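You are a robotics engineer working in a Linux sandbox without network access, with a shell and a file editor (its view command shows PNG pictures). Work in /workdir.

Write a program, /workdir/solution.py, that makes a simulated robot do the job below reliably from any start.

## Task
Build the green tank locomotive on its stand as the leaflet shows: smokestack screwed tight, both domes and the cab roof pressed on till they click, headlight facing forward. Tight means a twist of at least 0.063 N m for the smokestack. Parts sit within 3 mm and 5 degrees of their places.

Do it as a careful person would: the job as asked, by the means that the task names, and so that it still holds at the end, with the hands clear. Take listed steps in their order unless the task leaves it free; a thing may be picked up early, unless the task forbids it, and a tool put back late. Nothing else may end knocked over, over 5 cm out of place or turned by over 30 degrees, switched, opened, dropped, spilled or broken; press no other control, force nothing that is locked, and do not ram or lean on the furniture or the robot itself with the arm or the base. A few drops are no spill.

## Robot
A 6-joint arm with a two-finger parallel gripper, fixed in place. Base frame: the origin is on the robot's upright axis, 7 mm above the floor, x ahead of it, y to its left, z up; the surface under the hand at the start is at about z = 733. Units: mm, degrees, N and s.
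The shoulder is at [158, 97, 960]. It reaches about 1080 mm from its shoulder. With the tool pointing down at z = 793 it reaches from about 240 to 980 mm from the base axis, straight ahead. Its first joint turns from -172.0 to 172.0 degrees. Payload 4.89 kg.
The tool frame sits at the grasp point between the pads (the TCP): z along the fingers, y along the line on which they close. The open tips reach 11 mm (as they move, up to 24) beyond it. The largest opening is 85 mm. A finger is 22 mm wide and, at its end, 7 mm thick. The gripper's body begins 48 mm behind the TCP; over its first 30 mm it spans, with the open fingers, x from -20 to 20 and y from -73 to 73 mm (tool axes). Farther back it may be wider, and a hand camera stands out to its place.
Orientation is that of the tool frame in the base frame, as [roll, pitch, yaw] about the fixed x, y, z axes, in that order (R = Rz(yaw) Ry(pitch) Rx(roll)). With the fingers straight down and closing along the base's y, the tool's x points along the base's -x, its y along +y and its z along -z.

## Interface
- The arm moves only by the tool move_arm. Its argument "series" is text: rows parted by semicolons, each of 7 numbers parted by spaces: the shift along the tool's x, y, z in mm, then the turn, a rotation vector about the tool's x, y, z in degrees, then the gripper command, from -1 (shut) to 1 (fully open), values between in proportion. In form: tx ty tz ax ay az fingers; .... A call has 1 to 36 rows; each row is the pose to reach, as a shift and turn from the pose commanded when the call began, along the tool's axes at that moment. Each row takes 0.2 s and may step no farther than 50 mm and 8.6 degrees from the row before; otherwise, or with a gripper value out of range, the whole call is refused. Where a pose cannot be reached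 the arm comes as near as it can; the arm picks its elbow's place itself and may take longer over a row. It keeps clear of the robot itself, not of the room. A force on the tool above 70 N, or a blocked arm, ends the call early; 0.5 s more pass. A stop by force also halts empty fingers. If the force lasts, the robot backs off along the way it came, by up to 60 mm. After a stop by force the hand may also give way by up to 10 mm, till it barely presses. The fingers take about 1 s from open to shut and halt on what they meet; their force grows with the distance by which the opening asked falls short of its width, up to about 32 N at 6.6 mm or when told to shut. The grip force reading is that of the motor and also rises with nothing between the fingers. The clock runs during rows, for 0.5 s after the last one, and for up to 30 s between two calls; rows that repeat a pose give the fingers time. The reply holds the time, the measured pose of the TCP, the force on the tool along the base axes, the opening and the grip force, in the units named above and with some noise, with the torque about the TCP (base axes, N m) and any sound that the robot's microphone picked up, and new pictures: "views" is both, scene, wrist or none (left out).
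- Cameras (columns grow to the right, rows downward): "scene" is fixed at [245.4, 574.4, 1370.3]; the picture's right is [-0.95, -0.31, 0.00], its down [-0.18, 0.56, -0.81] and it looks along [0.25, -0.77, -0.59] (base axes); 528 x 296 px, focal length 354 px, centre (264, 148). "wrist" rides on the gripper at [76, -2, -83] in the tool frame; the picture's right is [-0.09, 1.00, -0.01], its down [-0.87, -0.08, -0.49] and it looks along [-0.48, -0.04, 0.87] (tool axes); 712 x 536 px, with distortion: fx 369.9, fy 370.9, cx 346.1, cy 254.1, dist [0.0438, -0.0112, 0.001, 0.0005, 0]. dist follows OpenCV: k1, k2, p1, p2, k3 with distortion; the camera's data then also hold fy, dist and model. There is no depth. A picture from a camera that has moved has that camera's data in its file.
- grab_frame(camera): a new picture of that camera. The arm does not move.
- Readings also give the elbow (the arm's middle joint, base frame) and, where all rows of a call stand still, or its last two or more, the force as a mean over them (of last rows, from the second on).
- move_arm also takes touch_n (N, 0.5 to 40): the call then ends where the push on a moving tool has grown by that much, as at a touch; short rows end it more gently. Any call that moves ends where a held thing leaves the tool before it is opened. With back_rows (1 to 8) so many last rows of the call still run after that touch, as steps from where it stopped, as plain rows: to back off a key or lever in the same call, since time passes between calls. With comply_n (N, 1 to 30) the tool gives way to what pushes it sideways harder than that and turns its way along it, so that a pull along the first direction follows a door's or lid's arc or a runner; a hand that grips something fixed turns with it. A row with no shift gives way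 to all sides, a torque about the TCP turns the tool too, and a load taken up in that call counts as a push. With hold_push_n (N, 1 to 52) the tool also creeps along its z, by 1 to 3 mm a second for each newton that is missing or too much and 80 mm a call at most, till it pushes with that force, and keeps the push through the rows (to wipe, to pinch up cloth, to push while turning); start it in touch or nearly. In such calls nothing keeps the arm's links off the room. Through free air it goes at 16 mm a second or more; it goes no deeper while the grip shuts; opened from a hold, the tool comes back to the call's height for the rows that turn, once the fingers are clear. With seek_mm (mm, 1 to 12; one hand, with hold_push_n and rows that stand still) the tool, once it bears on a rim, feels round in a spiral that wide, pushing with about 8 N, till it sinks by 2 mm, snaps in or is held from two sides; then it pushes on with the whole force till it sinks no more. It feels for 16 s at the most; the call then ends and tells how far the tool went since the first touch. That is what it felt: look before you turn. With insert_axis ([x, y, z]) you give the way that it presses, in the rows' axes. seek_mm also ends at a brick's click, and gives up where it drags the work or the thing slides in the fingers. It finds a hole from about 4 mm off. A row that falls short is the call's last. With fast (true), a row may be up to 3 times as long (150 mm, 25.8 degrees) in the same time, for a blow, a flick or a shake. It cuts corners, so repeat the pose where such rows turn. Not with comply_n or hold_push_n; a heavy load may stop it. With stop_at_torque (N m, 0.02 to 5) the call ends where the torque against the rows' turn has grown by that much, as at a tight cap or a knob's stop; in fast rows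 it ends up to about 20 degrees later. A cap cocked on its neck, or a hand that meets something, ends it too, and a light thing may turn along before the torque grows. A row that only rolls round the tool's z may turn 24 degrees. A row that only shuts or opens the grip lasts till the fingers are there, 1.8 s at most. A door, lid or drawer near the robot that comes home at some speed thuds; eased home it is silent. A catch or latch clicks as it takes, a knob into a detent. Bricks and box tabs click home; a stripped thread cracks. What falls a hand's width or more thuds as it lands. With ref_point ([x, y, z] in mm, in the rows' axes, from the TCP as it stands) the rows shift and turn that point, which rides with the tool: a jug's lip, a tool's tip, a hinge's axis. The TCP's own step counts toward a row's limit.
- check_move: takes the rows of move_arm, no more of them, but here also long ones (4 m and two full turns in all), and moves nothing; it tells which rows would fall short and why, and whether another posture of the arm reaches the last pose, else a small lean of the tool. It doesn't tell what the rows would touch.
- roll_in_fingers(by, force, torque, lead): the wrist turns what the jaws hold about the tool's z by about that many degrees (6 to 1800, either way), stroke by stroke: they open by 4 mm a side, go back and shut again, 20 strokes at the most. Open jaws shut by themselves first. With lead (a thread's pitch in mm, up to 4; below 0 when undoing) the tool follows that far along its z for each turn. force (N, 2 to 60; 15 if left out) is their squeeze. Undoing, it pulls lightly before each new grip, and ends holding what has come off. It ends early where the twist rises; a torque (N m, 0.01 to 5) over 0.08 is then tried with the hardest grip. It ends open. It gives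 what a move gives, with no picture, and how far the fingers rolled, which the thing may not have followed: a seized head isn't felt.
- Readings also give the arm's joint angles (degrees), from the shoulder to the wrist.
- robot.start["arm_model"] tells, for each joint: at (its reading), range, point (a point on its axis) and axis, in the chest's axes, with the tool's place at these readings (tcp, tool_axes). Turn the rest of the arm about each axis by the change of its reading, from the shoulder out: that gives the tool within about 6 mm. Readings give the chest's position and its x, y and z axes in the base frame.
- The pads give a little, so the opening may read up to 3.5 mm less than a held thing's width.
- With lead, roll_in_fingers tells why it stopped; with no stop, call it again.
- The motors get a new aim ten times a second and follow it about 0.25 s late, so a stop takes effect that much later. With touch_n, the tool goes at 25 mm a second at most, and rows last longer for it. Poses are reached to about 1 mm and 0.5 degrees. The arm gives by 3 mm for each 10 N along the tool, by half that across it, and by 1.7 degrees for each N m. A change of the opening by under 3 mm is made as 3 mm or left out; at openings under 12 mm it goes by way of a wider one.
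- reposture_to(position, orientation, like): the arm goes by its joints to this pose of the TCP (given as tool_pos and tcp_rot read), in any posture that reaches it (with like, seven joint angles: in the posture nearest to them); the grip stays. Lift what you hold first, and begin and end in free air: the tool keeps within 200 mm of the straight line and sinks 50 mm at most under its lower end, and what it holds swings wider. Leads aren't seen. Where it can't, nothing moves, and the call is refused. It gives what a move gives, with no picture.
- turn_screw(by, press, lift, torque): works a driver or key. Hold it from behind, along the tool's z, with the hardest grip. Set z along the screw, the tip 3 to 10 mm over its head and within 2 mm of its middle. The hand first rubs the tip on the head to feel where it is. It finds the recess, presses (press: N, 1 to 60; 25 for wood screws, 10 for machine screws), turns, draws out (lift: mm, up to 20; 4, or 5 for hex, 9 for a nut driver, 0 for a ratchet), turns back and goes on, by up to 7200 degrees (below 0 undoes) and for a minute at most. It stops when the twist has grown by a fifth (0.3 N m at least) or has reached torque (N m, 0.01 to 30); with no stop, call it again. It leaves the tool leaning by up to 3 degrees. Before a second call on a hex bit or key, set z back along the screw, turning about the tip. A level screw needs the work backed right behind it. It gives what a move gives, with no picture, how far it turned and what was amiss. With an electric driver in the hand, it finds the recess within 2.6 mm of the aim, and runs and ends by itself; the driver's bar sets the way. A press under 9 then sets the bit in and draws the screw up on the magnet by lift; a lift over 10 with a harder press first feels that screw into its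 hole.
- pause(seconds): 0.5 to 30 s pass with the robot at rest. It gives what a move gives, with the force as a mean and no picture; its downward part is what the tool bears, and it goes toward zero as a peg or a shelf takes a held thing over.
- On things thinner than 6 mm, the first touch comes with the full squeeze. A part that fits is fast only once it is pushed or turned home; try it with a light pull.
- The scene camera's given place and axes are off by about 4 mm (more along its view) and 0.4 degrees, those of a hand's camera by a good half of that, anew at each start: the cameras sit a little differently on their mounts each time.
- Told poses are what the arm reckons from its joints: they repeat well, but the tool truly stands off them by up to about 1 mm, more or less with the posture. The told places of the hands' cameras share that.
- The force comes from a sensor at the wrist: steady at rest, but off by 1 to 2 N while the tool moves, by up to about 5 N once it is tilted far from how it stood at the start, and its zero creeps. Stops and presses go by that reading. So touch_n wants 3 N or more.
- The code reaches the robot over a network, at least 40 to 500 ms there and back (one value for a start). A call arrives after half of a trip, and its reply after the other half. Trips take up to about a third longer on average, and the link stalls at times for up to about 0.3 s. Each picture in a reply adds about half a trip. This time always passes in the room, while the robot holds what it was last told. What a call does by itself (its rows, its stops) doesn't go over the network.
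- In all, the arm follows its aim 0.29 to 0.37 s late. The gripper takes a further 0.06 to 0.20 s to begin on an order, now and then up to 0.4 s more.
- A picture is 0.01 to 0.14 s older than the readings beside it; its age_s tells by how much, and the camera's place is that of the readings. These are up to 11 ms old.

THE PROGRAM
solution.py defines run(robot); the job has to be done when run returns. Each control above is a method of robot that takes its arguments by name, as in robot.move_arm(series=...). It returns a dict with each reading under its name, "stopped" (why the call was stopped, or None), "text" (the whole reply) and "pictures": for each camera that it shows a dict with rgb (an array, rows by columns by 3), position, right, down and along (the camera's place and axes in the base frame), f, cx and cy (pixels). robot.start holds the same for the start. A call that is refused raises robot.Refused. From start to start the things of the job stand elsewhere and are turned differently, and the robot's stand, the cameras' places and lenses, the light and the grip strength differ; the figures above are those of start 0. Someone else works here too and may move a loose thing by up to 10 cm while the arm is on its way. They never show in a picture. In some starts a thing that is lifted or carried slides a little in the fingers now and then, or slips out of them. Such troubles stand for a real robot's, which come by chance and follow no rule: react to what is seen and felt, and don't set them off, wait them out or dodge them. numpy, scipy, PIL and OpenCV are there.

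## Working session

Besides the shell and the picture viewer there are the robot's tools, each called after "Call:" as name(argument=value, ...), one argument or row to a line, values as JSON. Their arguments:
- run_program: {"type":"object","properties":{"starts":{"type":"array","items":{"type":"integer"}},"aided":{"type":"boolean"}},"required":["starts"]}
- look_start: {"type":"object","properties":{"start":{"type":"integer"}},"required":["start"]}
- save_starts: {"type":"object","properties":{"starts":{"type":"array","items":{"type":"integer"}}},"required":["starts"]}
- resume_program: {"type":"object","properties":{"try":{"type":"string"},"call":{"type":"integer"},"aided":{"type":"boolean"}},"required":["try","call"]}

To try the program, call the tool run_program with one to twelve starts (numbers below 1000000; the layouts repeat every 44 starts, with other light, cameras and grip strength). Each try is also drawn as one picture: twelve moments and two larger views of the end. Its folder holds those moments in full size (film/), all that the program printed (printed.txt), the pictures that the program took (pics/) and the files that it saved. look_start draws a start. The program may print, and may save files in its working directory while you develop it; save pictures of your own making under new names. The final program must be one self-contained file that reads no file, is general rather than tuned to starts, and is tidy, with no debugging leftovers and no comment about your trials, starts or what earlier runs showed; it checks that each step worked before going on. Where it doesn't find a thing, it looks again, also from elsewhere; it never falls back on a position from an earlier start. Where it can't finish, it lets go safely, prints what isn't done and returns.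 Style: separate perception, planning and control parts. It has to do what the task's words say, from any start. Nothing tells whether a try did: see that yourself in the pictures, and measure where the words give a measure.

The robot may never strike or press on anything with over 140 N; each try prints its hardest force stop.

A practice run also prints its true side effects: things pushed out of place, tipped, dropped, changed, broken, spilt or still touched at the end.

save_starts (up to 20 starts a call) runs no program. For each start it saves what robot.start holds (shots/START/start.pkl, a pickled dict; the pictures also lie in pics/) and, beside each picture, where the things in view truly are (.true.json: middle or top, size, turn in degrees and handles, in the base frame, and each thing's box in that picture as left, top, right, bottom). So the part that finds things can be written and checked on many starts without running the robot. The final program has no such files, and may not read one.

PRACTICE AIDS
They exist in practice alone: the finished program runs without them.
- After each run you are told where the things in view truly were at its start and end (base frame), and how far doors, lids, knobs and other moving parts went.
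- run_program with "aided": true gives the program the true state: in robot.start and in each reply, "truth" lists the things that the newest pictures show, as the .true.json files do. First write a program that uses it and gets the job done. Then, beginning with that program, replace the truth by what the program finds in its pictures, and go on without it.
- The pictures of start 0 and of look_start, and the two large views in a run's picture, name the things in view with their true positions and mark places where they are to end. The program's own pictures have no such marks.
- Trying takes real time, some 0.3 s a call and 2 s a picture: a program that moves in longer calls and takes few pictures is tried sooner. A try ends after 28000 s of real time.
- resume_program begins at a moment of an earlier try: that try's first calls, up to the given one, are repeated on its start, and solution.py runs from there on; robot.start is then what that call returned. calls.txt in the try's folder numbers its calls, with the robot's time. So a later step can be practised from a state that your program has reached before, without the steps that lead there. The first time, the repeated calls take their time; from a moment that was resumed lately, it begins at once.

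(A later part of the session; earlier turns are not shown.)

View /workdir/tmp/w0.jpg

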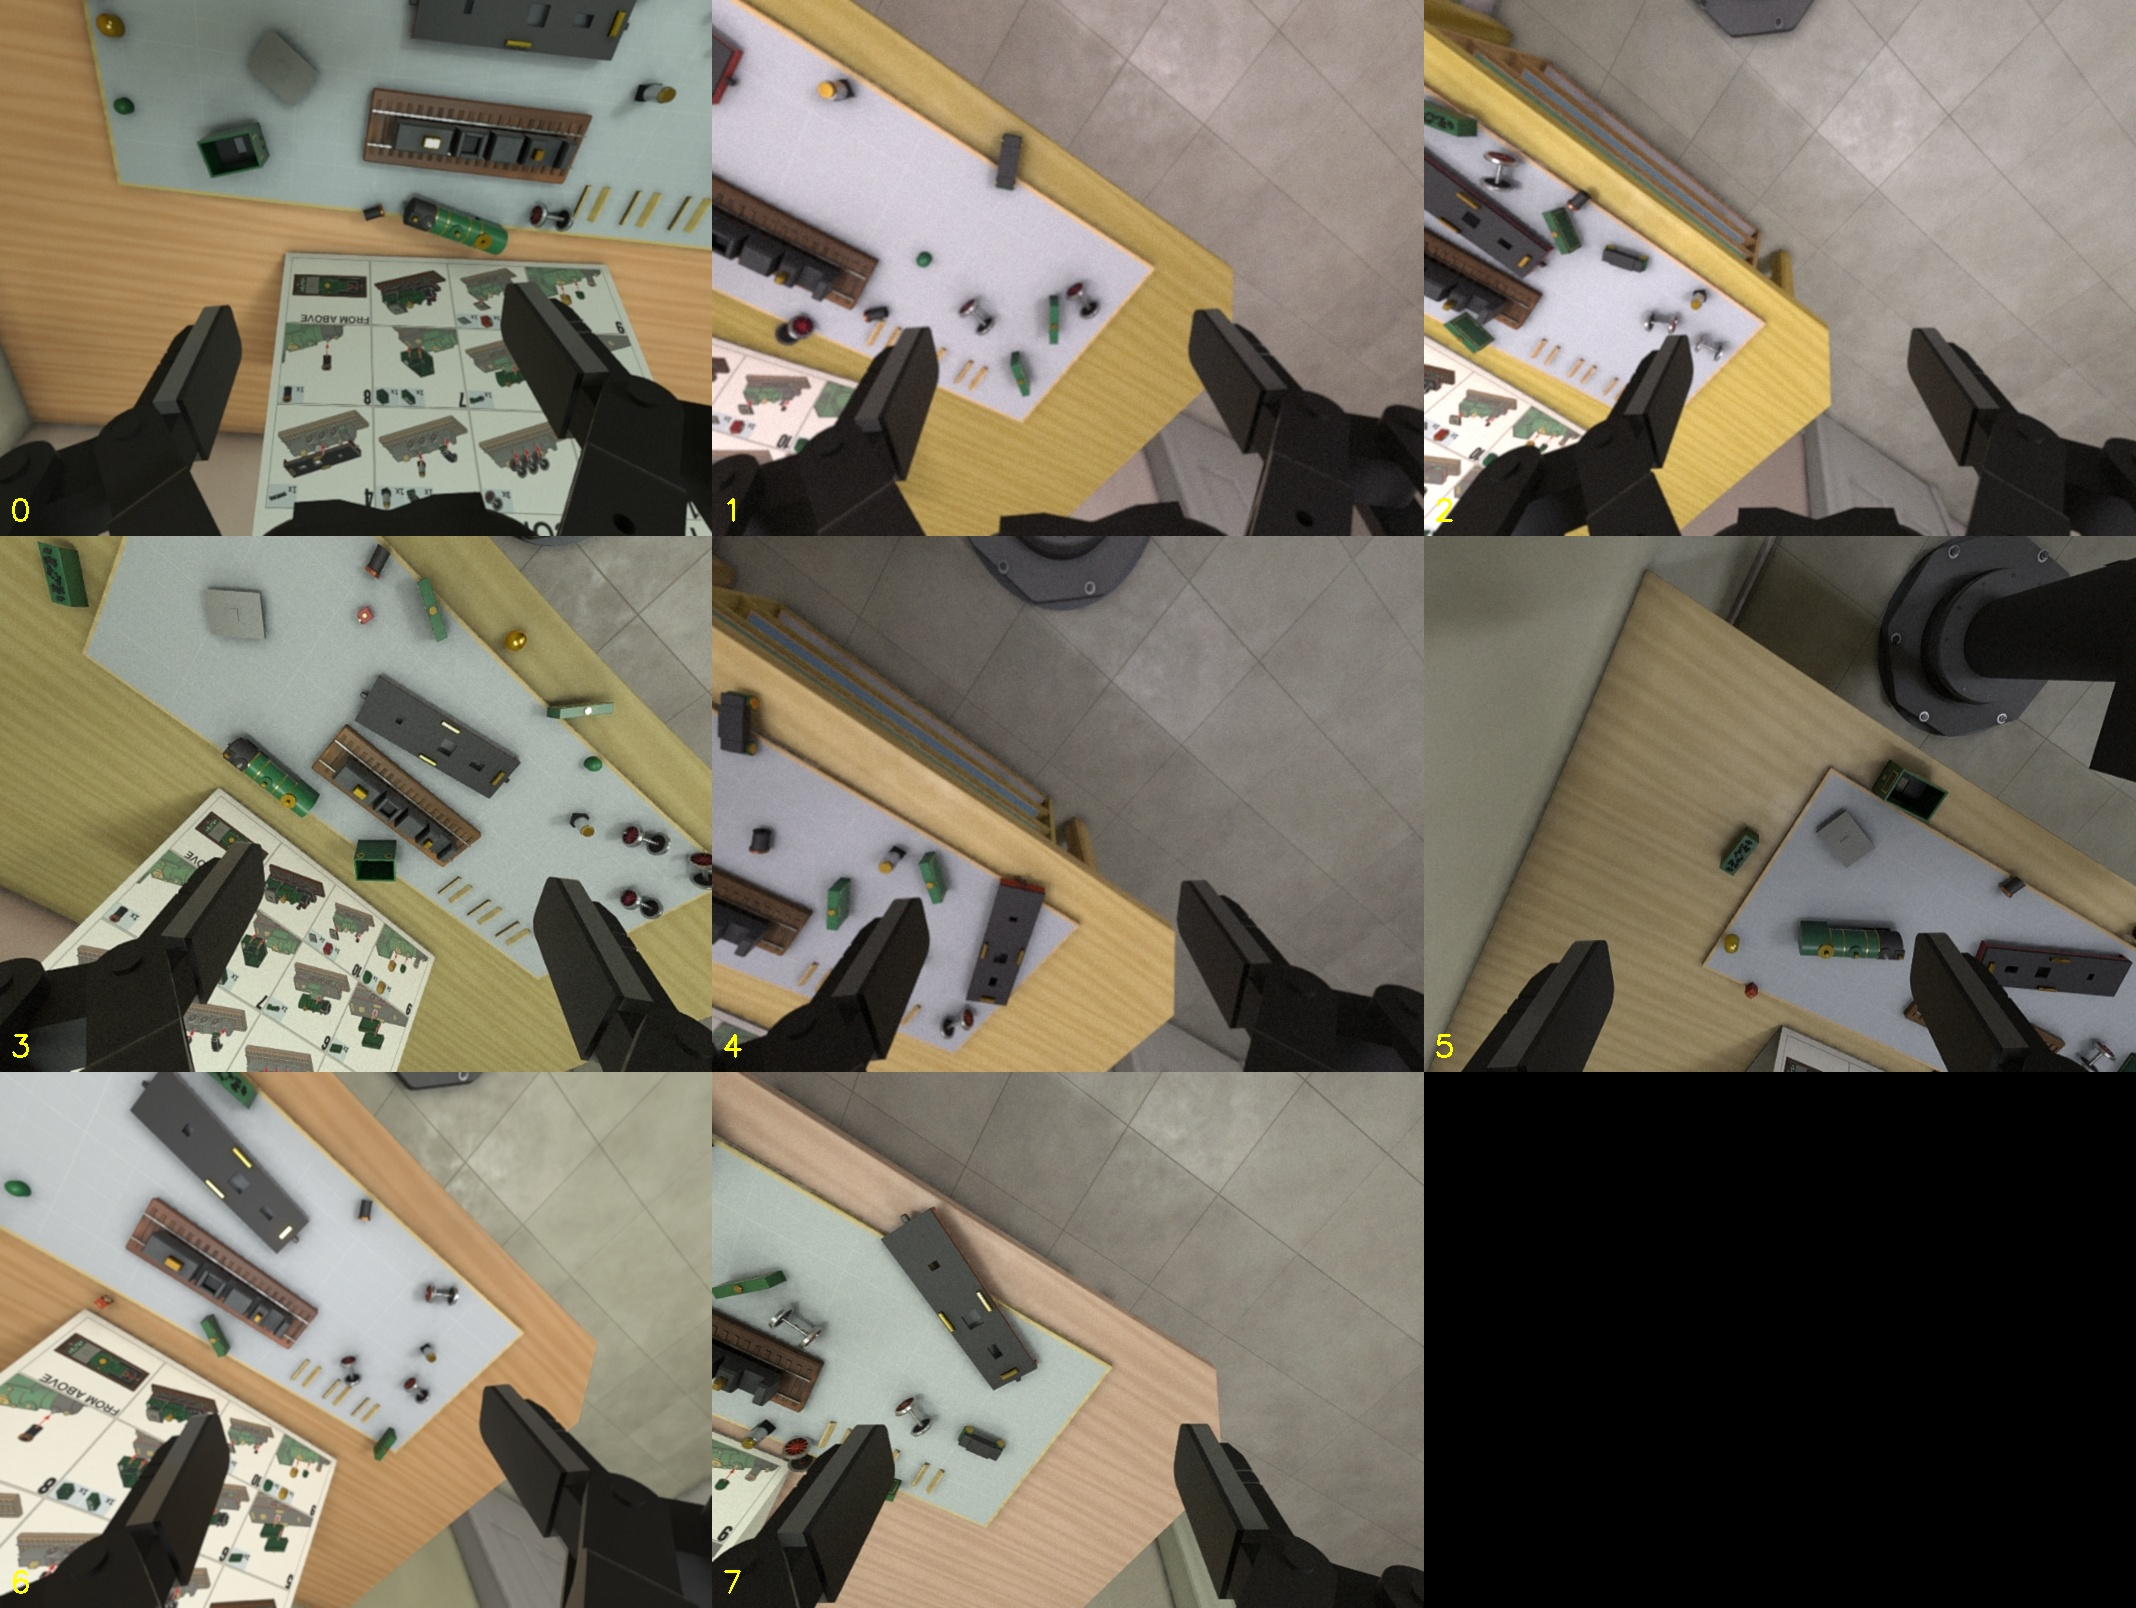

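View /workdir/tmp/s0.jpg

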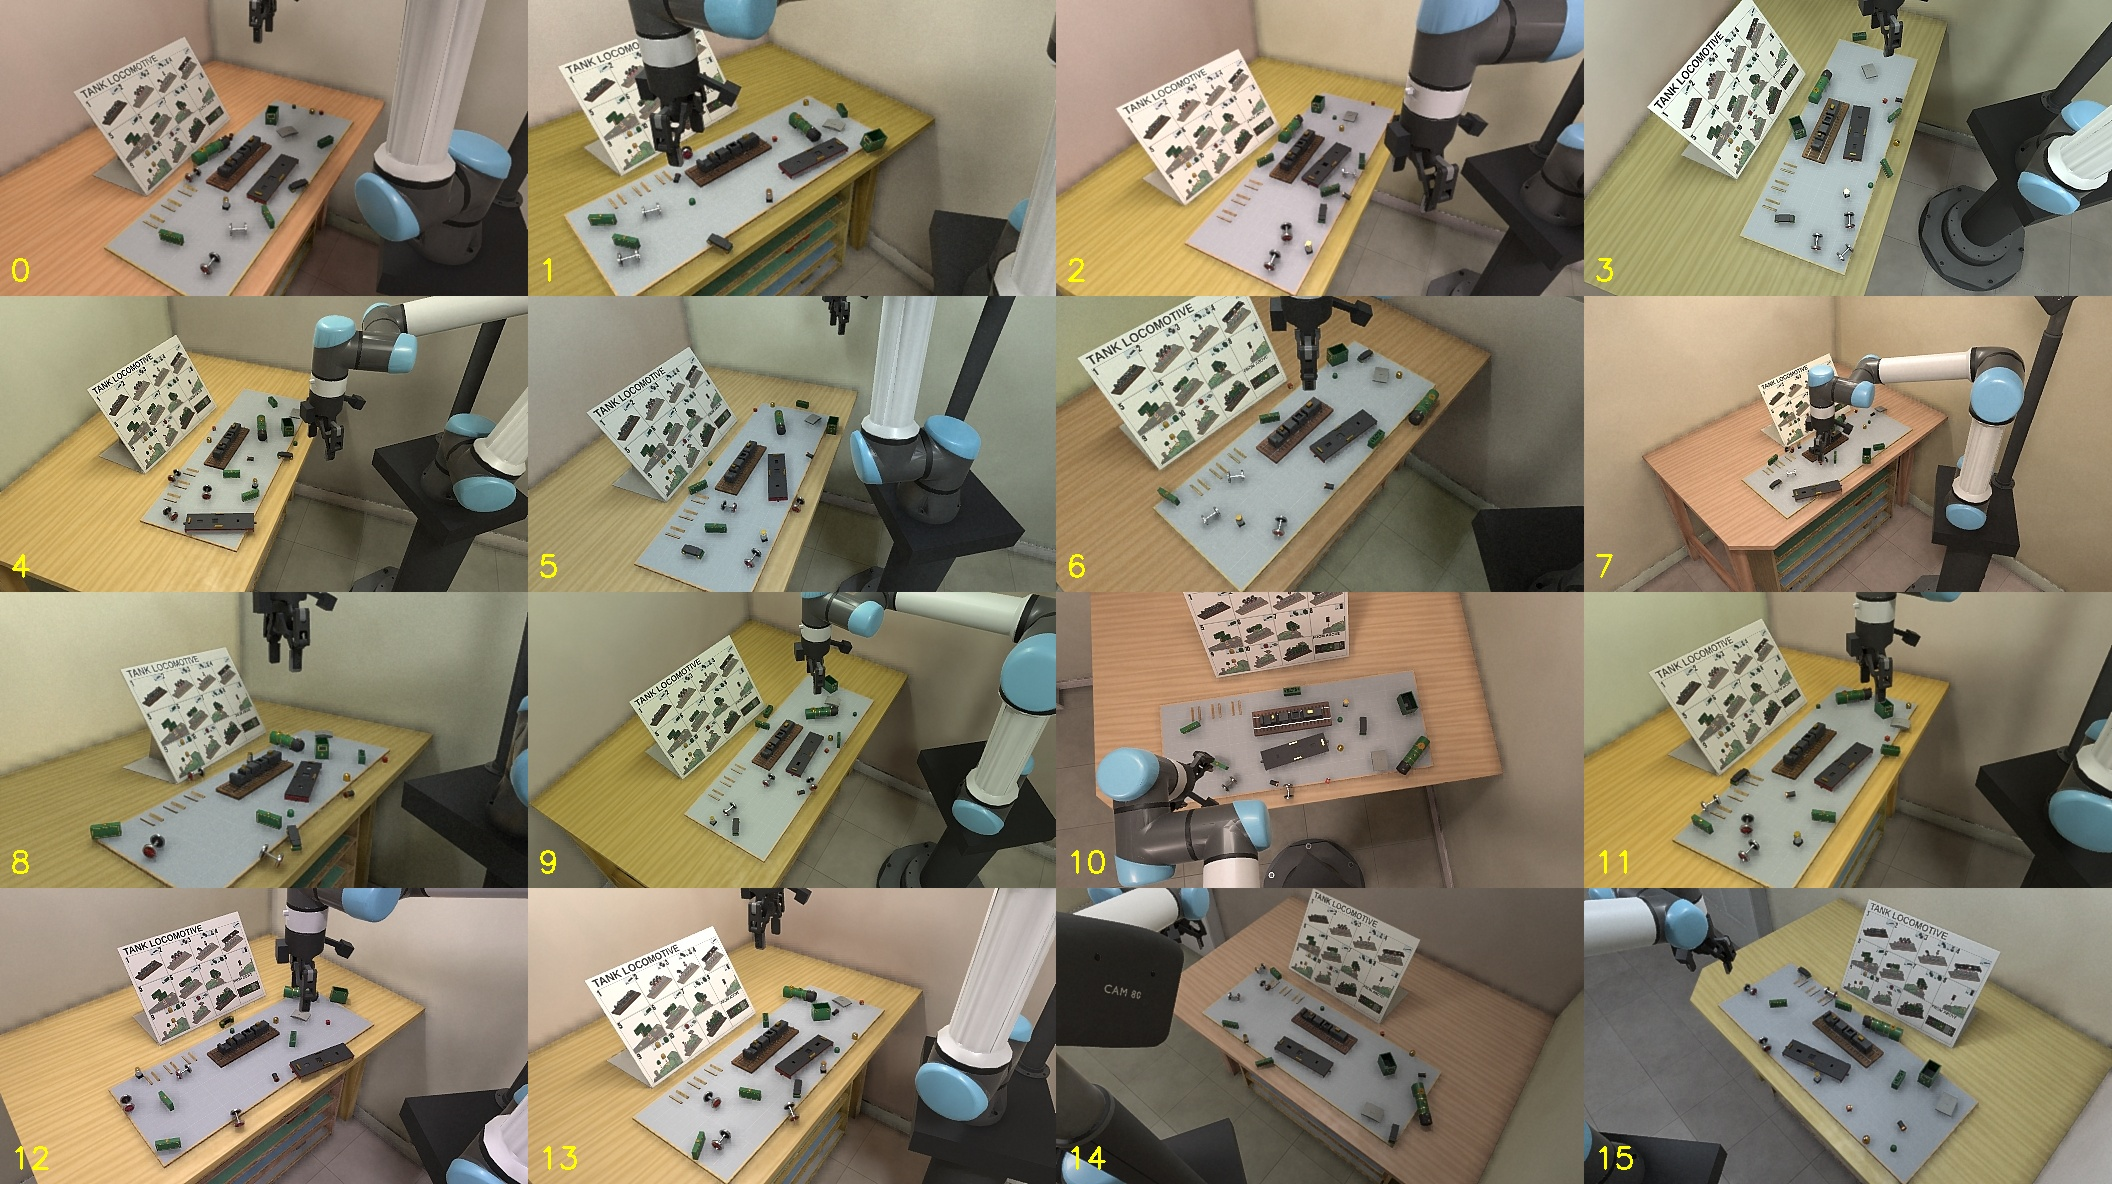

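```bash
mkdir -p /workdir/dev && cd /workdir && cat > dev/lib0.py <<'E'
import numpy as np, cv2, pickle, time
from scipy.spatial.transform import Rotation as Rot

def unit(v):
    v=np.asarray(v,float); return v/np.linalg.norm(v)
def pose(R,p):
    T=np.eye(4); T[:3,:3]=R; T[:3,3]=p; return T
def rz(a): return Rot.from_euler('z',a,degrees=True).as_matrix()
def rx(a): return Rot.from_euler('x',a,degrees=True).as_matrix()
def ry(a): return Rot.from_euler('y',a,degrees=True).as_matrix()
DOWN=np.diag([-1.,1,-1])
def tool_pose(r): return pose(Rot.from_euler('xyz',r['tcp_rot'],degrees=True).as_matrix(),r['tool_pos'])
def cam_pose(p): return pose(np.array([p['right'],p['down'],p['along']]).T,p['position'])
class Arm:
    def __init__(s,robot):
        s.robot=robot; s.last=robot.start; s.cmd=tool_pose(robot.start); s.g=1.0
        if 'wrist' not in robot.start.get('pictures',{}):
            s.last=robot.move_arm(series='0 0 0 0 0 0 1',views='wrist')
        s.TC=np.linalg.inv(tool_pose(s.last))@cam_pose(s.last['pictures']['wrist'])
    def rows(s,poses,g=None,**kw):
        if g is not None: s.g=g
        inv=np.linalg.inv(s.cmd); out=[]
        for T in poses:
            D=inv@T; rv=Rot.from_matrix(D[:3,:3]).as_rotvec(degrees=True)
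            out.append(' '.join('%.3f'%v for v in [*D[:3,3],*rv,s.g]))
        r=s.robot.move_arm(series=';'.join(out),**kw); s.last=r
        s.cmd=poses[-1].copy() if not r['stopped'] else tool_pose(r)
        return r
    def go(s,T,step=40,ang=8,g=None,views='none',**kw):
        A=s.cmd.copy(); rv=Rot.from_matrix(A[:3,:3].T@T[:3,:3]).as_rotvec()
        n=max(1,int(np.ceil(max(np.linalg.norm(T[:3,3]-A[:3,3])/step,np.degrees(np.linalg.norm(rv))/ang))))
        P=[pose(A[:3,:3]@Rot.from_rotvec(rv*i/n).as_matrix(),A[:3,3]+(T[:3,3]-A[:3,3])*i/n) for i in range(1,n+1)]
        if views!='none': P+= [T]
        for i in range(0,len(P),20):
            r=s.rows(P[i:i+20],g,views=views if i+20>=len(P) else 'none',**kw)
            if r['stopped']: print('STOP',r['stopped']); break
        return r
    def view_pose(s,target,dist,yaw,tilt,px=(0,-0.3)):
        # tool: DOWN turned by yaw; tilt about tool y (positive: camera looks more level)
        R=rz(yaw)@DOWN@ry(-tilt)
        ray=R@s.TC[:3,:3]@unit([px[0],px[1],1])
        return pose(R,np.asarray(target)-ray*dist-R@s.TC[:3,3])
E
python3 - <<'E'
import sys; sys.path.insert(0,'dev')
from lib0 import *
d=pickle.load(open('shots/0/start.pkl','rb'))
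def ray(p,u,v): return cam_pose(p)[:3,:3]@np.array([(u-p['cx'])/p['f'],(v-p['cy'])/p['f'],1])
w=d['pictures']['wrist']; sc=d['pictures']['scene']
for u,v in [(287,254),(606,264),(372,88),(592,113),(565,183),(362,161)]:
    r=ray(w,u,v); print(w['position']+r*(738-w['position'][2])/r[2])
for u,v in [(150,195),(228,118)]:
    r=ray(sc,u,v); print(sc['position']+r*(735-sc['position'][2])/r[2])
for u,v in [(75,85),(183,38)]:
    for z in (900,930,960):
        r=ray(sc,u,v); print(sc['position']+r*(z-sc['position'][2])/r[2])
for s in range(32):
    d=pickle.load(open(f'shots/{s}/start.pkl','rb'));w=d['pictures']['wrist']
    TC=np.linalg.inv(tool_pose(d))@cam_pose(w)
    print(s,TC[:3,3].round(1),TC[:3,2].round(2),TC[:3,0].round(2),w['f'],w['cx'],w['cy'],w['dist'],d['joint angles'],d['tcp_rot'])
E
```

```text
[ 680.592905   -377.98039114  738.        ]
[733.9853034   43.14582616 738.        ]
[ 491.94553499 -257.11940867  738.        ]
[537.319492  -20.9609571 738.       ]
[614.83266831 -34.31925275 738.        ]
[ 567.53545195 -272.51889048  738.        ]
[727.80417538  37.76114563 735.        ]
[ 683.45553899 -372.95223675  735.        ]
[1072.34575571 -159.10622688  900.        ]
[1019.59565434 -112.31654624  930.        ]
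[966.84555298 -65.5268656  960.        ]
[ 965.47905636 -621.16951315  900.        ]
[ 919.54588244 -544.90524482  930.        ]
[ 873.61270853 -468.6409765   960.        ]
0 [ 76.6  -0.6 -83.9] [-0.48 -0.04  0.87] [-0.09  1.   -0.01] 369.9 346.1 254.1 [ 0.0438 -0.0112  0.001   0.0005  0.    ] [-45.3, 6.0, 0.0, 93.4, 99.5, 90.0, -45.3] [180.0, 0.1, -180.0]
1 [ 76.   -2.7 -86.5] [-0.42  0.04  0.91] [-0.03  1.   -0.06] 358.3 345.4 258.4 [ 0.0211 -0.0317  0.0014 -0.      0.    ] [-18.8, 8.2, 0.0, 96.2, 104.3, 90.0, -18.8] [-180.0, -0.1, -179.9]
2 [ 83.5  -2.5 -86.8] [-0.4  -0.03  0.92] [-0.05  1.    0.02] 307.8 348.9 261.2 [ 0.0678 -0.0102  0.0013  0.0009  0.    ] [-9.6, -1.7, 0.0, 102.1, 100.4, 90.0, -9.6] [-180.0, 0.0, -180.0]
3 [ 77.2  -2.4 -80.9] [-0.48 -0.06  0.87] [0.06 0.99 0.1 ] 365.3 374.8 262.1 [ 0.0811 -0.0086 -0.0003 -0.0009  0.    ] [-54.3, -2.5, 0.0, 103.0, 100.5, 90.0, -54.3] [-180.0, 0.0, -180.0]
4 [ 76.9  -0.8 -84.1] [-0.41  0.05  0.91] [-0.02  1.   -0.07] 345.8 354.3 284.1 [ 0.078  -0.0283 -0.0003 -0.001   0.    ] [-29.4, -14.1, 0.0, 122.1, 108.0, 90.0, -29.6] [180.0, 0.0, -179.9]
5 [ 77.9   0.1 -81. ] [-0.35  0.05  0.93] [ 0.01  1.   -0.05] 390.3 356.1 281.7 [ 0.0603 -0.0217 -0.0015  0.0006  0.    ] [-95.2, 9.2, 0.0, 93.3, 102.5, 90.0, -95.2] [-180.0, 0.0, -180.0]
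6 [ 73.5  -4.  -81. ] [-0.43  0.06  0.9 ] [-0.05  0.99 -0.09] 327.8 357.7 264.2 [ 0.0416  0.0058 -0.0004 -0.0014  0.    ] [-50.9, 9.3, 0.0, 86.1, 95.4, 90.0, -50.9] [-180.0, 0.0, 180.0]
7 [ 80.4   5.6 -85.9] [-0.42  0.02  0.91] [ 0.    1.   -0.02] 393.5 345.8 261.0 [ 0.0185  0.     -0.0009  0.0003  0.    ] [-8.3, 0.6, 0.0, 104.5, 105.1, 90.0, -8.3] [180.0, 0.0, -180.0]
8 [ 76.4   0.2 -82.5] [-0.43 -0.06  0.9 ] [-0.06  1.    0.03] 327.9 355.1 267.0 [ 0.0714 -0.0257  0.0008  0.0014  0.    ] [-52.3, -7.1, 0.0, 107.5, 100.4, 90.0, -52.4] [-180.0, 0.0, -180.0]
9 [ 83.9   4.8 -87. ] [-0.47  0.03  0.88] [-0.06  1.   -0.07] 397.4 355.0 263.3 [ 0.0512 -0.0218 -0.002  -0.0005  0.    ] [-47.5, 5.4, 0.0, 92.9, 98.2, 90.0, -47.5] [180.0, 0.0, -180.0]
10 [ 81.6   6.  -86.3] [-0.4  -0.04  0.92] [-0.07  1.    0.01] 345.5 335.2 259.5 [ 0.0565 -0.0291  0.0001 -0.0014  0.    ] [-46.1, -5.1, 0.0, 115.0, 109.9, 90.1, -46.2] [-179.9, -0.1, -179.9]
11 [ 81.6   4.1 -87.1] [-0.36  0.05  0.93] [ 0.08  1.   -0.02] 326.6 358.0 267.8 [ 0.0683 -0.0213  0.0002  0.0014  0.    ] [-57.1, -2.4, 0.0, 111.7, 109.2, 90.0, -57.1] [180.0, 0.0, 180.0]
12 [ 81.2   4.  -83.8] [-0.44  0.07  0.9 ] [ 0.11  0.99 -0.02] 330.4 355.7 284.1 [ 0.0408 -0.0127 -0.0011 -0.0004  0.    ] [-58.6, -2.7, 0.0, 107.6, 104.9, 89.9, -58.5] [179.9, 0.0, 179.9]
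13 [ 75.5   1.7 -82.5] [-0.42  0.05  0.91] [-0.03  1.   -0.07] 328.8 347.2 274.1 [ 0.081  -0.0201  0.0006  0.0018  0.    ] [-23.1, -0.6, 0.0, 99.4, 98.7, 90.0, -23.1] [180.0, 0.0, 180.0]
14 [ 81.6   7.1 -84. ] [-0.38 -0.01  0.92] [-0.02  1.    0.  ] 361.2 368.6 277.7 [ 0.043  -0.0203 -0.0007 -0.0001  0.    ] [-37.1, 9.9, 0.0, 95.8, 105.7, 90.0, -37.1] [-180.0, 0.0, -180.0]
15 [ 79.5   5.  -85.4] [-0.44  0.05  0.9 ] [-0.01  1.   -0.06] 366.6 363.0 260.7 [ 0.0416 -0.0036  0.0004  0.0003  0.    ] [-30.8, 0.5, 0.0, 110.8, 111.3, 90.0, -30.8] [-180.0, 0.0, -179.9]
16 [ 77.6  -1.7 -80.8] [-0.39  0.03  0.92] [-0.06  1.   -0.06] 385.8 376.7 267.7 [ 0.0132 -0.0195  0.0012  0.0013  0.    ] [-64.7, -6.1, 0.0, 105.7, 99.7, 89.9, -64.7] [-180.0, 0.1, -179.9]
17 [ 77.9   7.6 -86.3] [-0.49 -0.06  0.87] [-0.08  1.    0.02] 331.2 350.6 279.5 [ 0.0616 -0.0137 -0.0002 -0.0001  0.    ] [-13.4, 0.3, 0.0, 104.2, 104.6, 90.0, -13.5] [-180.0, 0.1, -179.9]
18 [ 78.6  -0.9 -83.9] [-0.41 -0.01  0.91] [0.02 1.   0.02] 394.1 366.0 256.6 [ 0.0772 -0.0001 -0.0009  0.      0.    ] [-63.8, -5.3, 0.0, 107.8, 102.4, 90.0, -63.8] [179.9, 0.0, 180.0]
19 [ 82.2  -1.4 -87. ] [-0.48  0.03  0.88] [-0.04  1.   -0.05] 375.2 362.4 270.9 [ 0.0172  0.01   -0.0002 -0.0017  0.    ] [-75.1, 13.8, 0.0, 91.9, 105.8, 89.9, -75.1] [180.0, 0.1, -180.0]
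20 [ 80.9  -2.3 -86.7] [-0.4   0.04  0.92] [ 0.06  1.   -0.01] 396.0 373.5 253.7 [ 0.0143 -0.0161  0.0007  0.0011  0.    ] [-68.7, 8.1, 0.0, 96.5, 104.6, 90.0, -68.7] [-180.0, 0.0, 180.0]
21 [ 83.2  -0.2 -83.6] [-0.45 -0.01  0.89] [-0.1   0.99 -0.04] 379.3 363.2 257.8 [ 0.0416 -0.0225 -0.0002  0.0009  0.    ] [-15.9, 5.6, 0.0, 91.3, 97.0, 90.0, -15.9] [180.0, 0.1, -179.9]
22 [ 83.2   5.  -82.9] [-0.49  0.03  0.87] [ 0.03  1.   -0.02] 358.3 363.8 269.5 [ 0.0222 -0.0279 -0.0005  0.      0.    ] [-37.9, -8.0, 0.0, 105.3, 97.3, 90.1, -37.9] [-179.9, 0.0, 179.9]
23 [ 81.7   4.4 -80.1] [-0.5   0.03  0.86] [0.07 1.   0.  ] 369.5 342.3 261.4 [ 0.0523 -0.015   0.0008  0.0003  0.    ] [-26.7, -0.8, 0.0, 98.4, 97.8, 90.1, -26.5] [-179.8, 0.1, 179.9]
24 [ 76.7   3.4 -83.7] [-0.39 -0.02  0.92] [0.   1.   0.02] 401.5 364.2 251.9 [ 0.0817 -0.0196 -0.0008  0.0005  0.    ] [-17.9, 5.2, 0.0, 97.7, 102.9, 90.0, -17.9] [-180.0, 0.0, 180.0]
25 [ 73.1   2.5 -81.3] [-0.44  0.05  0.9 ] [ 0.07  1.   -0.02] 317.4 345.0 271.8 [ 0.0479 -0.001   0.0015 -0.001   0.    ] [-88.2, 15.5, 0.0, 93.7, 109.1, 90.0, -88.1] [180.0, 0.0, 179.9]
26 [ 78.8  -3.  -87. ] [-0.46  0.02  0.89] [-0.03  1.   -0.03] 335.2 375.9 272.4 [ 0.0359 -0.0126  0.0005 -0.0013  0.    ] [-19.3, -9.3, 0.0, 120.1, 110.6, 90.0, -19.4] [-180.0, -0.1, -179.9]
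27 [ 76.5   5.7 -85.1] [-0.46  0.01  0.89] [0.03 1.   0.  ] 340.5 348.6 264.9 [ 0.0625 -0.0213  0.0011  0.0001  0.    ] [-22.9, 9.8, 0.0, 90.5, 100.3, 90.0, -23.0] [-180.0, 0.1, -179.9]
28 [ 82.4   6.2 -83.5] [-0.39 -0.04  0.92] [0.02 1.   0.05] 338.8 339.4 271.0 [ 0.077  -0.0288 -0.0012  0.0009  0.    ] [-28.7, -17.1, 0.0, 124.1, 107.1, 90.1, -28.8] [-179.9, 0.0, -179.9]
29 [ 82.1   7.3 -81.2] [-0.39 -0.03  0.92] [0.03 1.   0.05] 325.3 353.4 257.6 [ 0.0807 -0.0206  0.0013 -0.0001  0.    ] [-79.9, -5.8, 0.0, 112.0, 106.2, 90.0, -79.9] [-180.0, 0.0, -180.0]
30 [ 85.    6.7 -86.7] [-0.38  0.04  0.92] [ 0.06  1.   -0.02] 377.1 365.4 255.2 [ 0.0383 -0.005   0.0006  0.0003  0.    ] [-91.4, -8.4, 0.0, 104.4, 96.0, 90.0, -91.4] [-180.0, 0.0, 179.9]
31 [ 78.8   4.9 -86.8] [-0.48 -0.06  0.87] [-0.07  1.    0.03] 313.9 352.1 265.2 [0.0294 0.0005 0.0021 0.0008 0.    ] [-11.8, -4.3, 0.0, 104.9, 100.5, 90.0, -12.0] [179.9, -0.1, -179.8]
```

```bash
cd /workdir && cat dev/lib0.py > solution.py && cat >> solution.py <<'E'

def run(robot):
    a=Arm(robot); t0=time.time()
    print(robot.start.get('truth'))
    bl=np.array([730,40,735.]); br=np.array([682,-376,735.]); up=np.array([143,-17,280.])
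    n=unit(np.cross(br-bl,up)); 
    if n[0]>0: n=-n
    print(n)
    for row,v in enumerate([0.72,0.45,0.17]):
        cols=[0.14,0.38,0.62,0.86]
        if row==1: cols=cols[::-1]
        for u in cols:
            c=bl+(br-bl)*u+up*v
            T=a.view_pose(c,165,-6.6,-42 if row<2 else -30,px=(0,-0.2))
            print(T[:3,3],T[:3,2],(T[:3,3]-bl)@n)
            if (T[:3,3]-bl)@n<35 or T[0,2]<0: print('skip'); return
            r=a.go(T,views='wrist'); print(time.time()-t0)
    print(r['text'])
    c=np.array([553,-146,770.])
    a.go(pose(DOWN,[520,-146,950]))
    for yaw,tilt,d,off in [(-11,0,220,0),(-11,0,160,-55),(-11,0,160,55),(-11,-35,160,55),(-11,-35,160,-55)]:
        r=a.go(a.view_pose(c+off*np.array([0.19,0.98,0]),d,yaw,tilt),views='both')
    a.go(pose(DOWN,[520,-146,950]))
E
```

```text
(no output)
```

Call:
run_program(
  starts=[0],
  aided=true,
)

```text
start 0: the program ran to its end; ended at 0 s after 0 calls; force stops 0; side effects: none; picture: runs/004_start0/film.png
truly, at the start (base frame, mm): red driving wheelset middle [489.0, 183.0, 756.0], turned 171.0 degrees; red driving wheelset middle [652.0, -55.0, 756.0], turned -15.0 degrees; red driving wheelset middle [468.0, 82.0, 756.0], turned -68.0 degrees; can motor middle [525.0, 19.0, 759.0], turned 89.0 degrees; cylinder block middle [375.0, -106.0, 752.0], turned 138.0 degrees; running board middle [445.0, -119.0, 753.0], turned 79.0 degrees; side tank middle [417.0, 25.0, 755.0], turned -50.0 degrees; side tank middle [599.0, 148.0, 755.0], turned 180.0 degrees; green boiler middle [650.0, -169.0, 764.0], turned 65.0 degrees; green cab middle [538.0, -404.0, 764.0], turned 7.0 degrees; coal bunker middle [344.0, -321.0, 755.0], turned 145.0 degrees; red headlight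 middle [390.0, -498.0, 749.0], turned 127.0 degrees; cab roof middle [469.0, -344.0, 749.0], turned 134.0 degrees; smokestack middle [629.0, -262.0, 749.0], turned -76.0 degrees; green sand dome middle [490.0, -512.0, 749.0], turned 78.0 degrees; brass steam dome middle [422.0, -496.0, 751.0], turned -131.0 degrees
truly, at the end (base frame, mm): red driving wheelset middle [489.0, 183.0, 756.0], turned 171.0 degrees; red driving wheelset middle [652.0, -55.0, 756.0], turned -15.0 degrees; red driving wheelset middle [468.0, 82.0, 756.0], turned -68.0 degrees; can motor middle [525.0, 19.0, 759.0], turned 89.0 degrees; cylinder block middle [375.0, -106.0, 752.0], turned 138.0 degrees; running board middle [445.0, -119.0, 753.0], turned 79.0 degrees; side tank middle [417.0, 25.0, 755.0], turned -50.0 degrees; side tank middle [599.0, 148.0, 755.0], turned 180.0 degrees; green boiler middle [650.0, -169.0, 764.0], turned 65.0 degrees; green cab middle [538.0, -404.0, 764.0], turned 7.0 degrees; coal bunker middle [344.0, -321.0, 755.0], turned 145.0 degrees; red headlight middle [390.0, -498.0, 749.0], turned 127.0 degrees; cab roof middle [469.0, -344.0, 749.0], turned 134.0 degrees; smokestack middle [629.0, -262.0, 749.0], turned -76.0 degrees; green sand dome middle [490.0, -512.0, 749.0], turned 78.0 degrees; brass steam dome middle [422.0, -496.0, 751.0], turned -131.0 degrees
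[{'name': 'red driving wheelset', 'centre': [489.0, 183.0, 756.0], 'size': [28.0, 37.0, 28.0], 'yaw': 171.0, 'tilt': 0, 'foot_top_z': [742.0, 770.0]}, {'name': 'red driving wheelset', 'centre': [652.0, -55.0, 756.0], 'size': [28.0, 37.0, 28.0], 'yaw': -15.0, 'tilt': 0, 'foot_top_z': [742.0, 770.0]}, {'name': 'red driving wheelset', 'centre': [468.0, 82.0, 756.0], 'size': [28.0, 37.0, 28.0], 'yaw': -68.0, 'tilt': 0, 'foot_top_z': [742.0, 770.0]}, {'name': 'can motor', 'centre': [525.0, 19.0, 759.0], 'size': [16.0, 16.0, 34.0], 'yaw': 89.0, 'tilt': 0, 'foot_top_z': [742.0, 776.0]}, {'name': 'cylinder block', 'centre': [375.0, -106.0, 752.0], 'size': [19.0, 56.0, 19.0], 'yaw': 138.0, 'tilt': 0, 'foot_top_z': [742.0, 761.0]}, {'name': 'running board', 'centre': [445.0, -119.0, 753.0], 'size': [207.0, 57.0, 21.0], 'yaw': 79.0, 'tilt': 0, 'foot_top_z': [742.0, 763.0]}, {'name': 'side tank', 'centre': [417.0, 25.0, 755.0], 'size': [55.0, 11.0, 26.0], 'yaw': -50.0, 'tilt': 0, 'foot_top_z': [742.0, 768.0]}, {'name': 'side tank', 'centre': [599.0, 148.0, 755.0], 'size': [55.0, 11.0, 26.0], 'yaw': 180.0, 'tilt': 0, 'foot_top_z': [742.0, 768.0]}, {'name': 'green boiler', 'centre': [650.0, -169.0, 764.0], 'size': [122.0, 34.0, 45.0], 'yaw': 65.0, 'tilt': 0, 'foot_top_z': [742.0, 787.0]}, {'name': 'green cab', 'centre': [538.0, -404.0, 764.0], 'size': [37.0, 55.0, 45.0], 'yaw': 7.0, 'tilt': 0, 'foot_top_z': [742.0, 787.0]}, {'name': 'coal bunker', 'centre': [344.0, -321.0, 755.0], 'size': [19.0, 51.0, 25.0], 'yaw': 145.0, 'tilt': 0, 'foot_top_z': [742.0, 767.0]}, {'name': 'red headlight', 'centre': [390.0, -498.0, 749.0], 'size': [14.0, 12.0, 14.0], 'yaw': 127.0, 'tilt': 0, 'foot_top_z': [742.0, 756.0]}, {'name': 'cab roof', 'centre': [469.0, -344.0, 749.0], 'size': [41.0, 58.0, 15.0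], 'yaw': 134.0, 'tilt': 0, 'foot_top_z': [742.0, 757.0]}, {'name': 'smokestack', 'centre': [629.0, -262.0, 749.0], 'size': [16.0, 16.0, 22.0], 'yaw': -76.0, 'tilt': 87, 'foot_top_z': [741.0, 758.0]}, {'name': 'green sand dome', 'centre': [490.0, -512.0, 749.0], 'size': [16.0, 16.0, 15.0], 'yaw': 78.0, 'tilt': 0, 'foot_top_z': [742.0, 757.0]}, {'name': 'brass steam dome', 'centre': [422.0, -496.0, 751.0], 'size': [19.0, 19.0, 19.0], 'yaw': -131.0, 'tilt': 0, 'foot_top_z': [742.0, 760.0]}]
[-0.88341864  0.10193292  0.4573633 ]
[894.74974703 -34.61374844 973.40316619] [-0.66469612  0.07690797 -0.74314483] -44.111734779856526
skip
```

```bash
cd /workdir && sed -i 's/-42 if row<2 else -30/42 if row<2 else 30/; s/(-11,-35,160,55),(-11,-35,160,-55)/(-11,30,160,55),(-11,30,160,-55)/; /robot.start.get(.truth/d' solution.py
```

```text
(no output)
```

Call:
run_program(
  starts=[0],
  aided=true,
)

```text
start 0: the program ran to its end; ended at 36 s after 19 calls; force stops 0; side effects: none; picture: runs/005_start0/film.png
truly, at the start (base frame, mm): red driving wheelset middle [489.0, 183.0, 756.0], turned 171.0 degrees; red driving wheelset middle [652.0, -55.0, 756.0], turned -15.0 degrees; red driving wheelset middle [468.0, 82.0, 756.0], turned -68.0 degrees; can motor middle [525.0, 19.0, 759.0], turned 89.0 degrees; cylinder block middle [375.0, -106.0, 752.0], turned 138.0 degrees; running board middle [445.0, -119.0, 753.0], turned 79.0 degrees; side tank middle [417.0, 25.0, 755.0], turned -50.0 degrees; side tank middle [599.0, 148.0, 755.0], turned 180.0 degrees; green boiler middle [650.0, -169.0, 764.0], turned 65.0 degrees; green cab middle [538.0, -404.0, 764.0], turned 7.0 degrees; coal bunker middle [344.0, -321.0, 755.0], turned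 145.0 degrees; red headlight middle [390.0, -498.0, 749.0], turned 127.0 degrees; cab roof middle [469.0, -344.0, 749.0], turned 134.0 degrees; smokestack middle [629.0, -262.0, 749.0], turned -76.0 degrees; green sand dome middle [490.0, -512.0, 749.0], turned 78.0 degrees; brass steam dome middle [422.0, -496.0, 751.0], turned -131.0 degrees
truly, at the end (base frame, mm): red driving wheelset middle [489.0, 183.0, 756.0], turned 171.0 degrees; red driving wheelset middle [652.0, -55.0, 756.0], turned -15.0 degrees; red driving wheelset middle [468.0, 82.0, 756.0], turned -68.0 degrees; can motor middle [525.0, 19.0, 759.0], turned 89.0 degrees; cylinder block middle [375.0, -106.0, 752.0], turned 138.0 degrees; running board middle [445.0, -119.0, 753.0], turned 79.0 degrees; side tank middle [417.0, 25.0, 755.0], turned -50.0 degrees; side tank middle [599.0, 148.0, 755.0], turned 180.0 degrees; green boiler middle [650.0, -169.0, 764.0], turned 65.0 degrees; green cab middle [538.0, -404.0, 764.0], turned 7.0 degrees; coal bunker middle [344.0, -321.0, 755.0], turned 145.0 degrees; cab roof middle [469.0, -344.0, 749.0], turned 134.0 degrees; smokestack middle [629.0, -262.0, 749.0], turned -76.0 degrees; brass steam dome middle [422.0, -496.0, 751.0], turned -131.0 degrees; locomotive frame stand middle [553.0, -152.0, 771.0], turned -102.0 degrees; tank locomotive kit board middle [505.0, -141.0, 740.0], turned -102.0 degrees
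[-0.88341864  0.10193292  0.4573633 ]
[ 797.43004081  -23.35347424 1008.60239745] [ 0.66469612 -0.07690797 -0.74314483] 59.10893677898719
1.923109531402588
[ 785.91004081 -123.19347424 1008.60239745] [ 0.66469612 -0.07690797 -0.74314483] 59.10893677898718
3.166891098022461
[ 774.39004081 -223.03347424 1008.60239745] [ 0.66469612 -0.07690797 -0.74314483] 59.108936778987164
4.4439215660095215
[ 762.87004081 -322.87347424 1008.60239745] [ 0.66469612 -0.07690797 -0.74314483] 59.10893677898715
5.850717544555664
[ 724.26004081 -318.28347424  933.00239745] [ 0.66469612 -0.07690797 -0.74314483] 59.108936778987044
7.316322088241577
[ 735.78004081 -218.44347424  933.00239745] [ 0.66469612 -0.07690797 -0.74314483] 59.10893677898705
8.777880668640137
[ 747.30004081 -118.60347424  933.00239745] [ 0.66469612 -0.07690797 -0.74314483] 59.10893677898707
10.206206560134888
[758.82004081 -18.76347424 933.00239745] [ 0.66469612 -0.07690797 -0.74314483] 59.108936778987086
11.593013286590576
[734.29000092 -15.79803785 859.14950398] [ 0.49668638 -0.05746858 -0.8660254 ] 47.30390350584958
12.951850652694702
[ 722.77000092 -115.63803785  859.14950398] [ 0.49668638 -0.05746858 -0.8660254 ] 47.30390350584957
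14.350978136062622
[ 711.25000092 -215.47803785  859.14950398] [ 0.49668638 -0.05746858 -0.8660254 ] 47.30390350584955
15.743368148803711
[ 699.73000092 -315.31803785  859.14950398] [ 0.49668638 -0.05746858 -0.8660254 ] 47.30390350584954
17.138198614120483
time_s: 22.5
tool_pos: [699.2, -315.5, 859.0]
tcp_rot: [-180.0, 29.9, 173.5]
ft_force: [-0.4, 0.0, -0.6]
ft_torque: [-0.01, -0.11, -0.01]
width: 85.3
finger_force: 0.0
joint angles: [-43.0, 32.9, 0.0, 104.8, 162.5, 72.8, -32.7]
elbow: [234.1, -152.9, 1316.9]
joints allow a turn about the tool's z of: [200.0, -140.0]
chest position: [-0.1, 0.1, 959.9]
chest axes: [[1.0, -0.0001, 0.0], [0.0001, 1.0, 0.0], [0.0, 0.0, 1.0]]
```

```bash
cd /workdir && ls runs/005_start0 runs/005_start0/pics runs/005_start0/film; head -5 runs/005_start0/calls.txt | cut -c1-300; python3 -c "
import cv2,glob,numpy as np
fs=sorted(glob.glob('runs/005_start0/pics/*wrist.png'))
print(fs)
ims=[cv2.imread(f)[::-1,::-1] for f in fs]
ims=ims[1:13] if '000' in fs[0] else ims[:12]
ims=ims[:4]+ims[4:8][::-1]+ims[8:]
for k in range(3):
    c=[cv2.resize(i[220:490,200:530],None,fx=2.8,fy=2.8,interpolation=cv2.INTER_CUBIC) for i in ims[k*4:k*4+4]]
    cv2.imwrite(f'tmp/l{k}.png',np.vstack([np.hstack(c[:2]),np.hstack(c[2:])]))
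"
```

```text
runs/005_start0:
calls.txt
film
film.png
pics
printed.txt
solution.py

runs/005_start0/film:
00_0s.png
01_7s.png
02_12s.png
03_17s.png
04_23s.png
05_26s.png
06_26s.png
07_28s.png
08_30s.png
09_32s.png
10_34s.png
11_36s.png

runs/005_start0/pics:
000_scene.json
000_scene.png
000_wrist.json
000_wrist.png
001_wrist.json
001_wrist.png
002_wrist.json
002_wrist.png
003_wrist.json
003_wrist.png
005_wrist.json
005_wrist.png
006_wrist.json
006_wrist.png
007_wrist.json
007_wrist.png
009_wrist.json
009_wrist.png
010_wrist.json
010_wrist.png
011_wrist.json
011_wrist.png
013_wrist.json
013_wrist.png
014_wrist.json
014_wrist.png
015_wrist.json
015_wrist.png
018_scene.json
018_scene.png
018_wrist.json
018_wrist.png
019_scene.json
019_scene.png
019_wrist.json
019_wrist.png
020_scene.json
020_scene.png
020_wrist.json
020_wrist.png
021_scene.json
021_scene.png
021_wrist.json
021_wrist.png
022_scene.json
022_scene.png
022_wrist.json
022_wrist.png
1 3.0 s move_arm
2 4.8 s move_arm
3 6.6 s move_arm
4 8.4 s move_arm
5 10.2 s move_arm
['runs/005_start0/pics/000_wrist.png', 'runs/005_start0/pics/001_wrist.png', 'runs/005_start0/pics/002_wrist.png', 'runs/005_start0/pics/003_wrist.png', 'runs/005_start0/pics/005_wrist.png', 'runs/005_start0/pics/006_wrist.png', 'runs/005_start0/pics/007_wrist.png', 'runs/005_start0/pics/009_wrist.png', 'runs/005_start0/pics/010_wrist.png', 'runs/005_start0/pics/011_wrist.png', 'runs/005_start0/pics/013_wrist.png', 'runs/005_start0/pics/014_wrist.png', 'runs/005_start0/pics/015_wrist.png', 'runs/005_start0/pics/018_wrist.png', 'runs/005_start0/pics/019_wrist.png', 'runs/005_start0/pics/020_wrist.png', 'runs/005_start0/pics/021_wrist.png', 'runs/005_start0/pics/022_wrist.png']
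```

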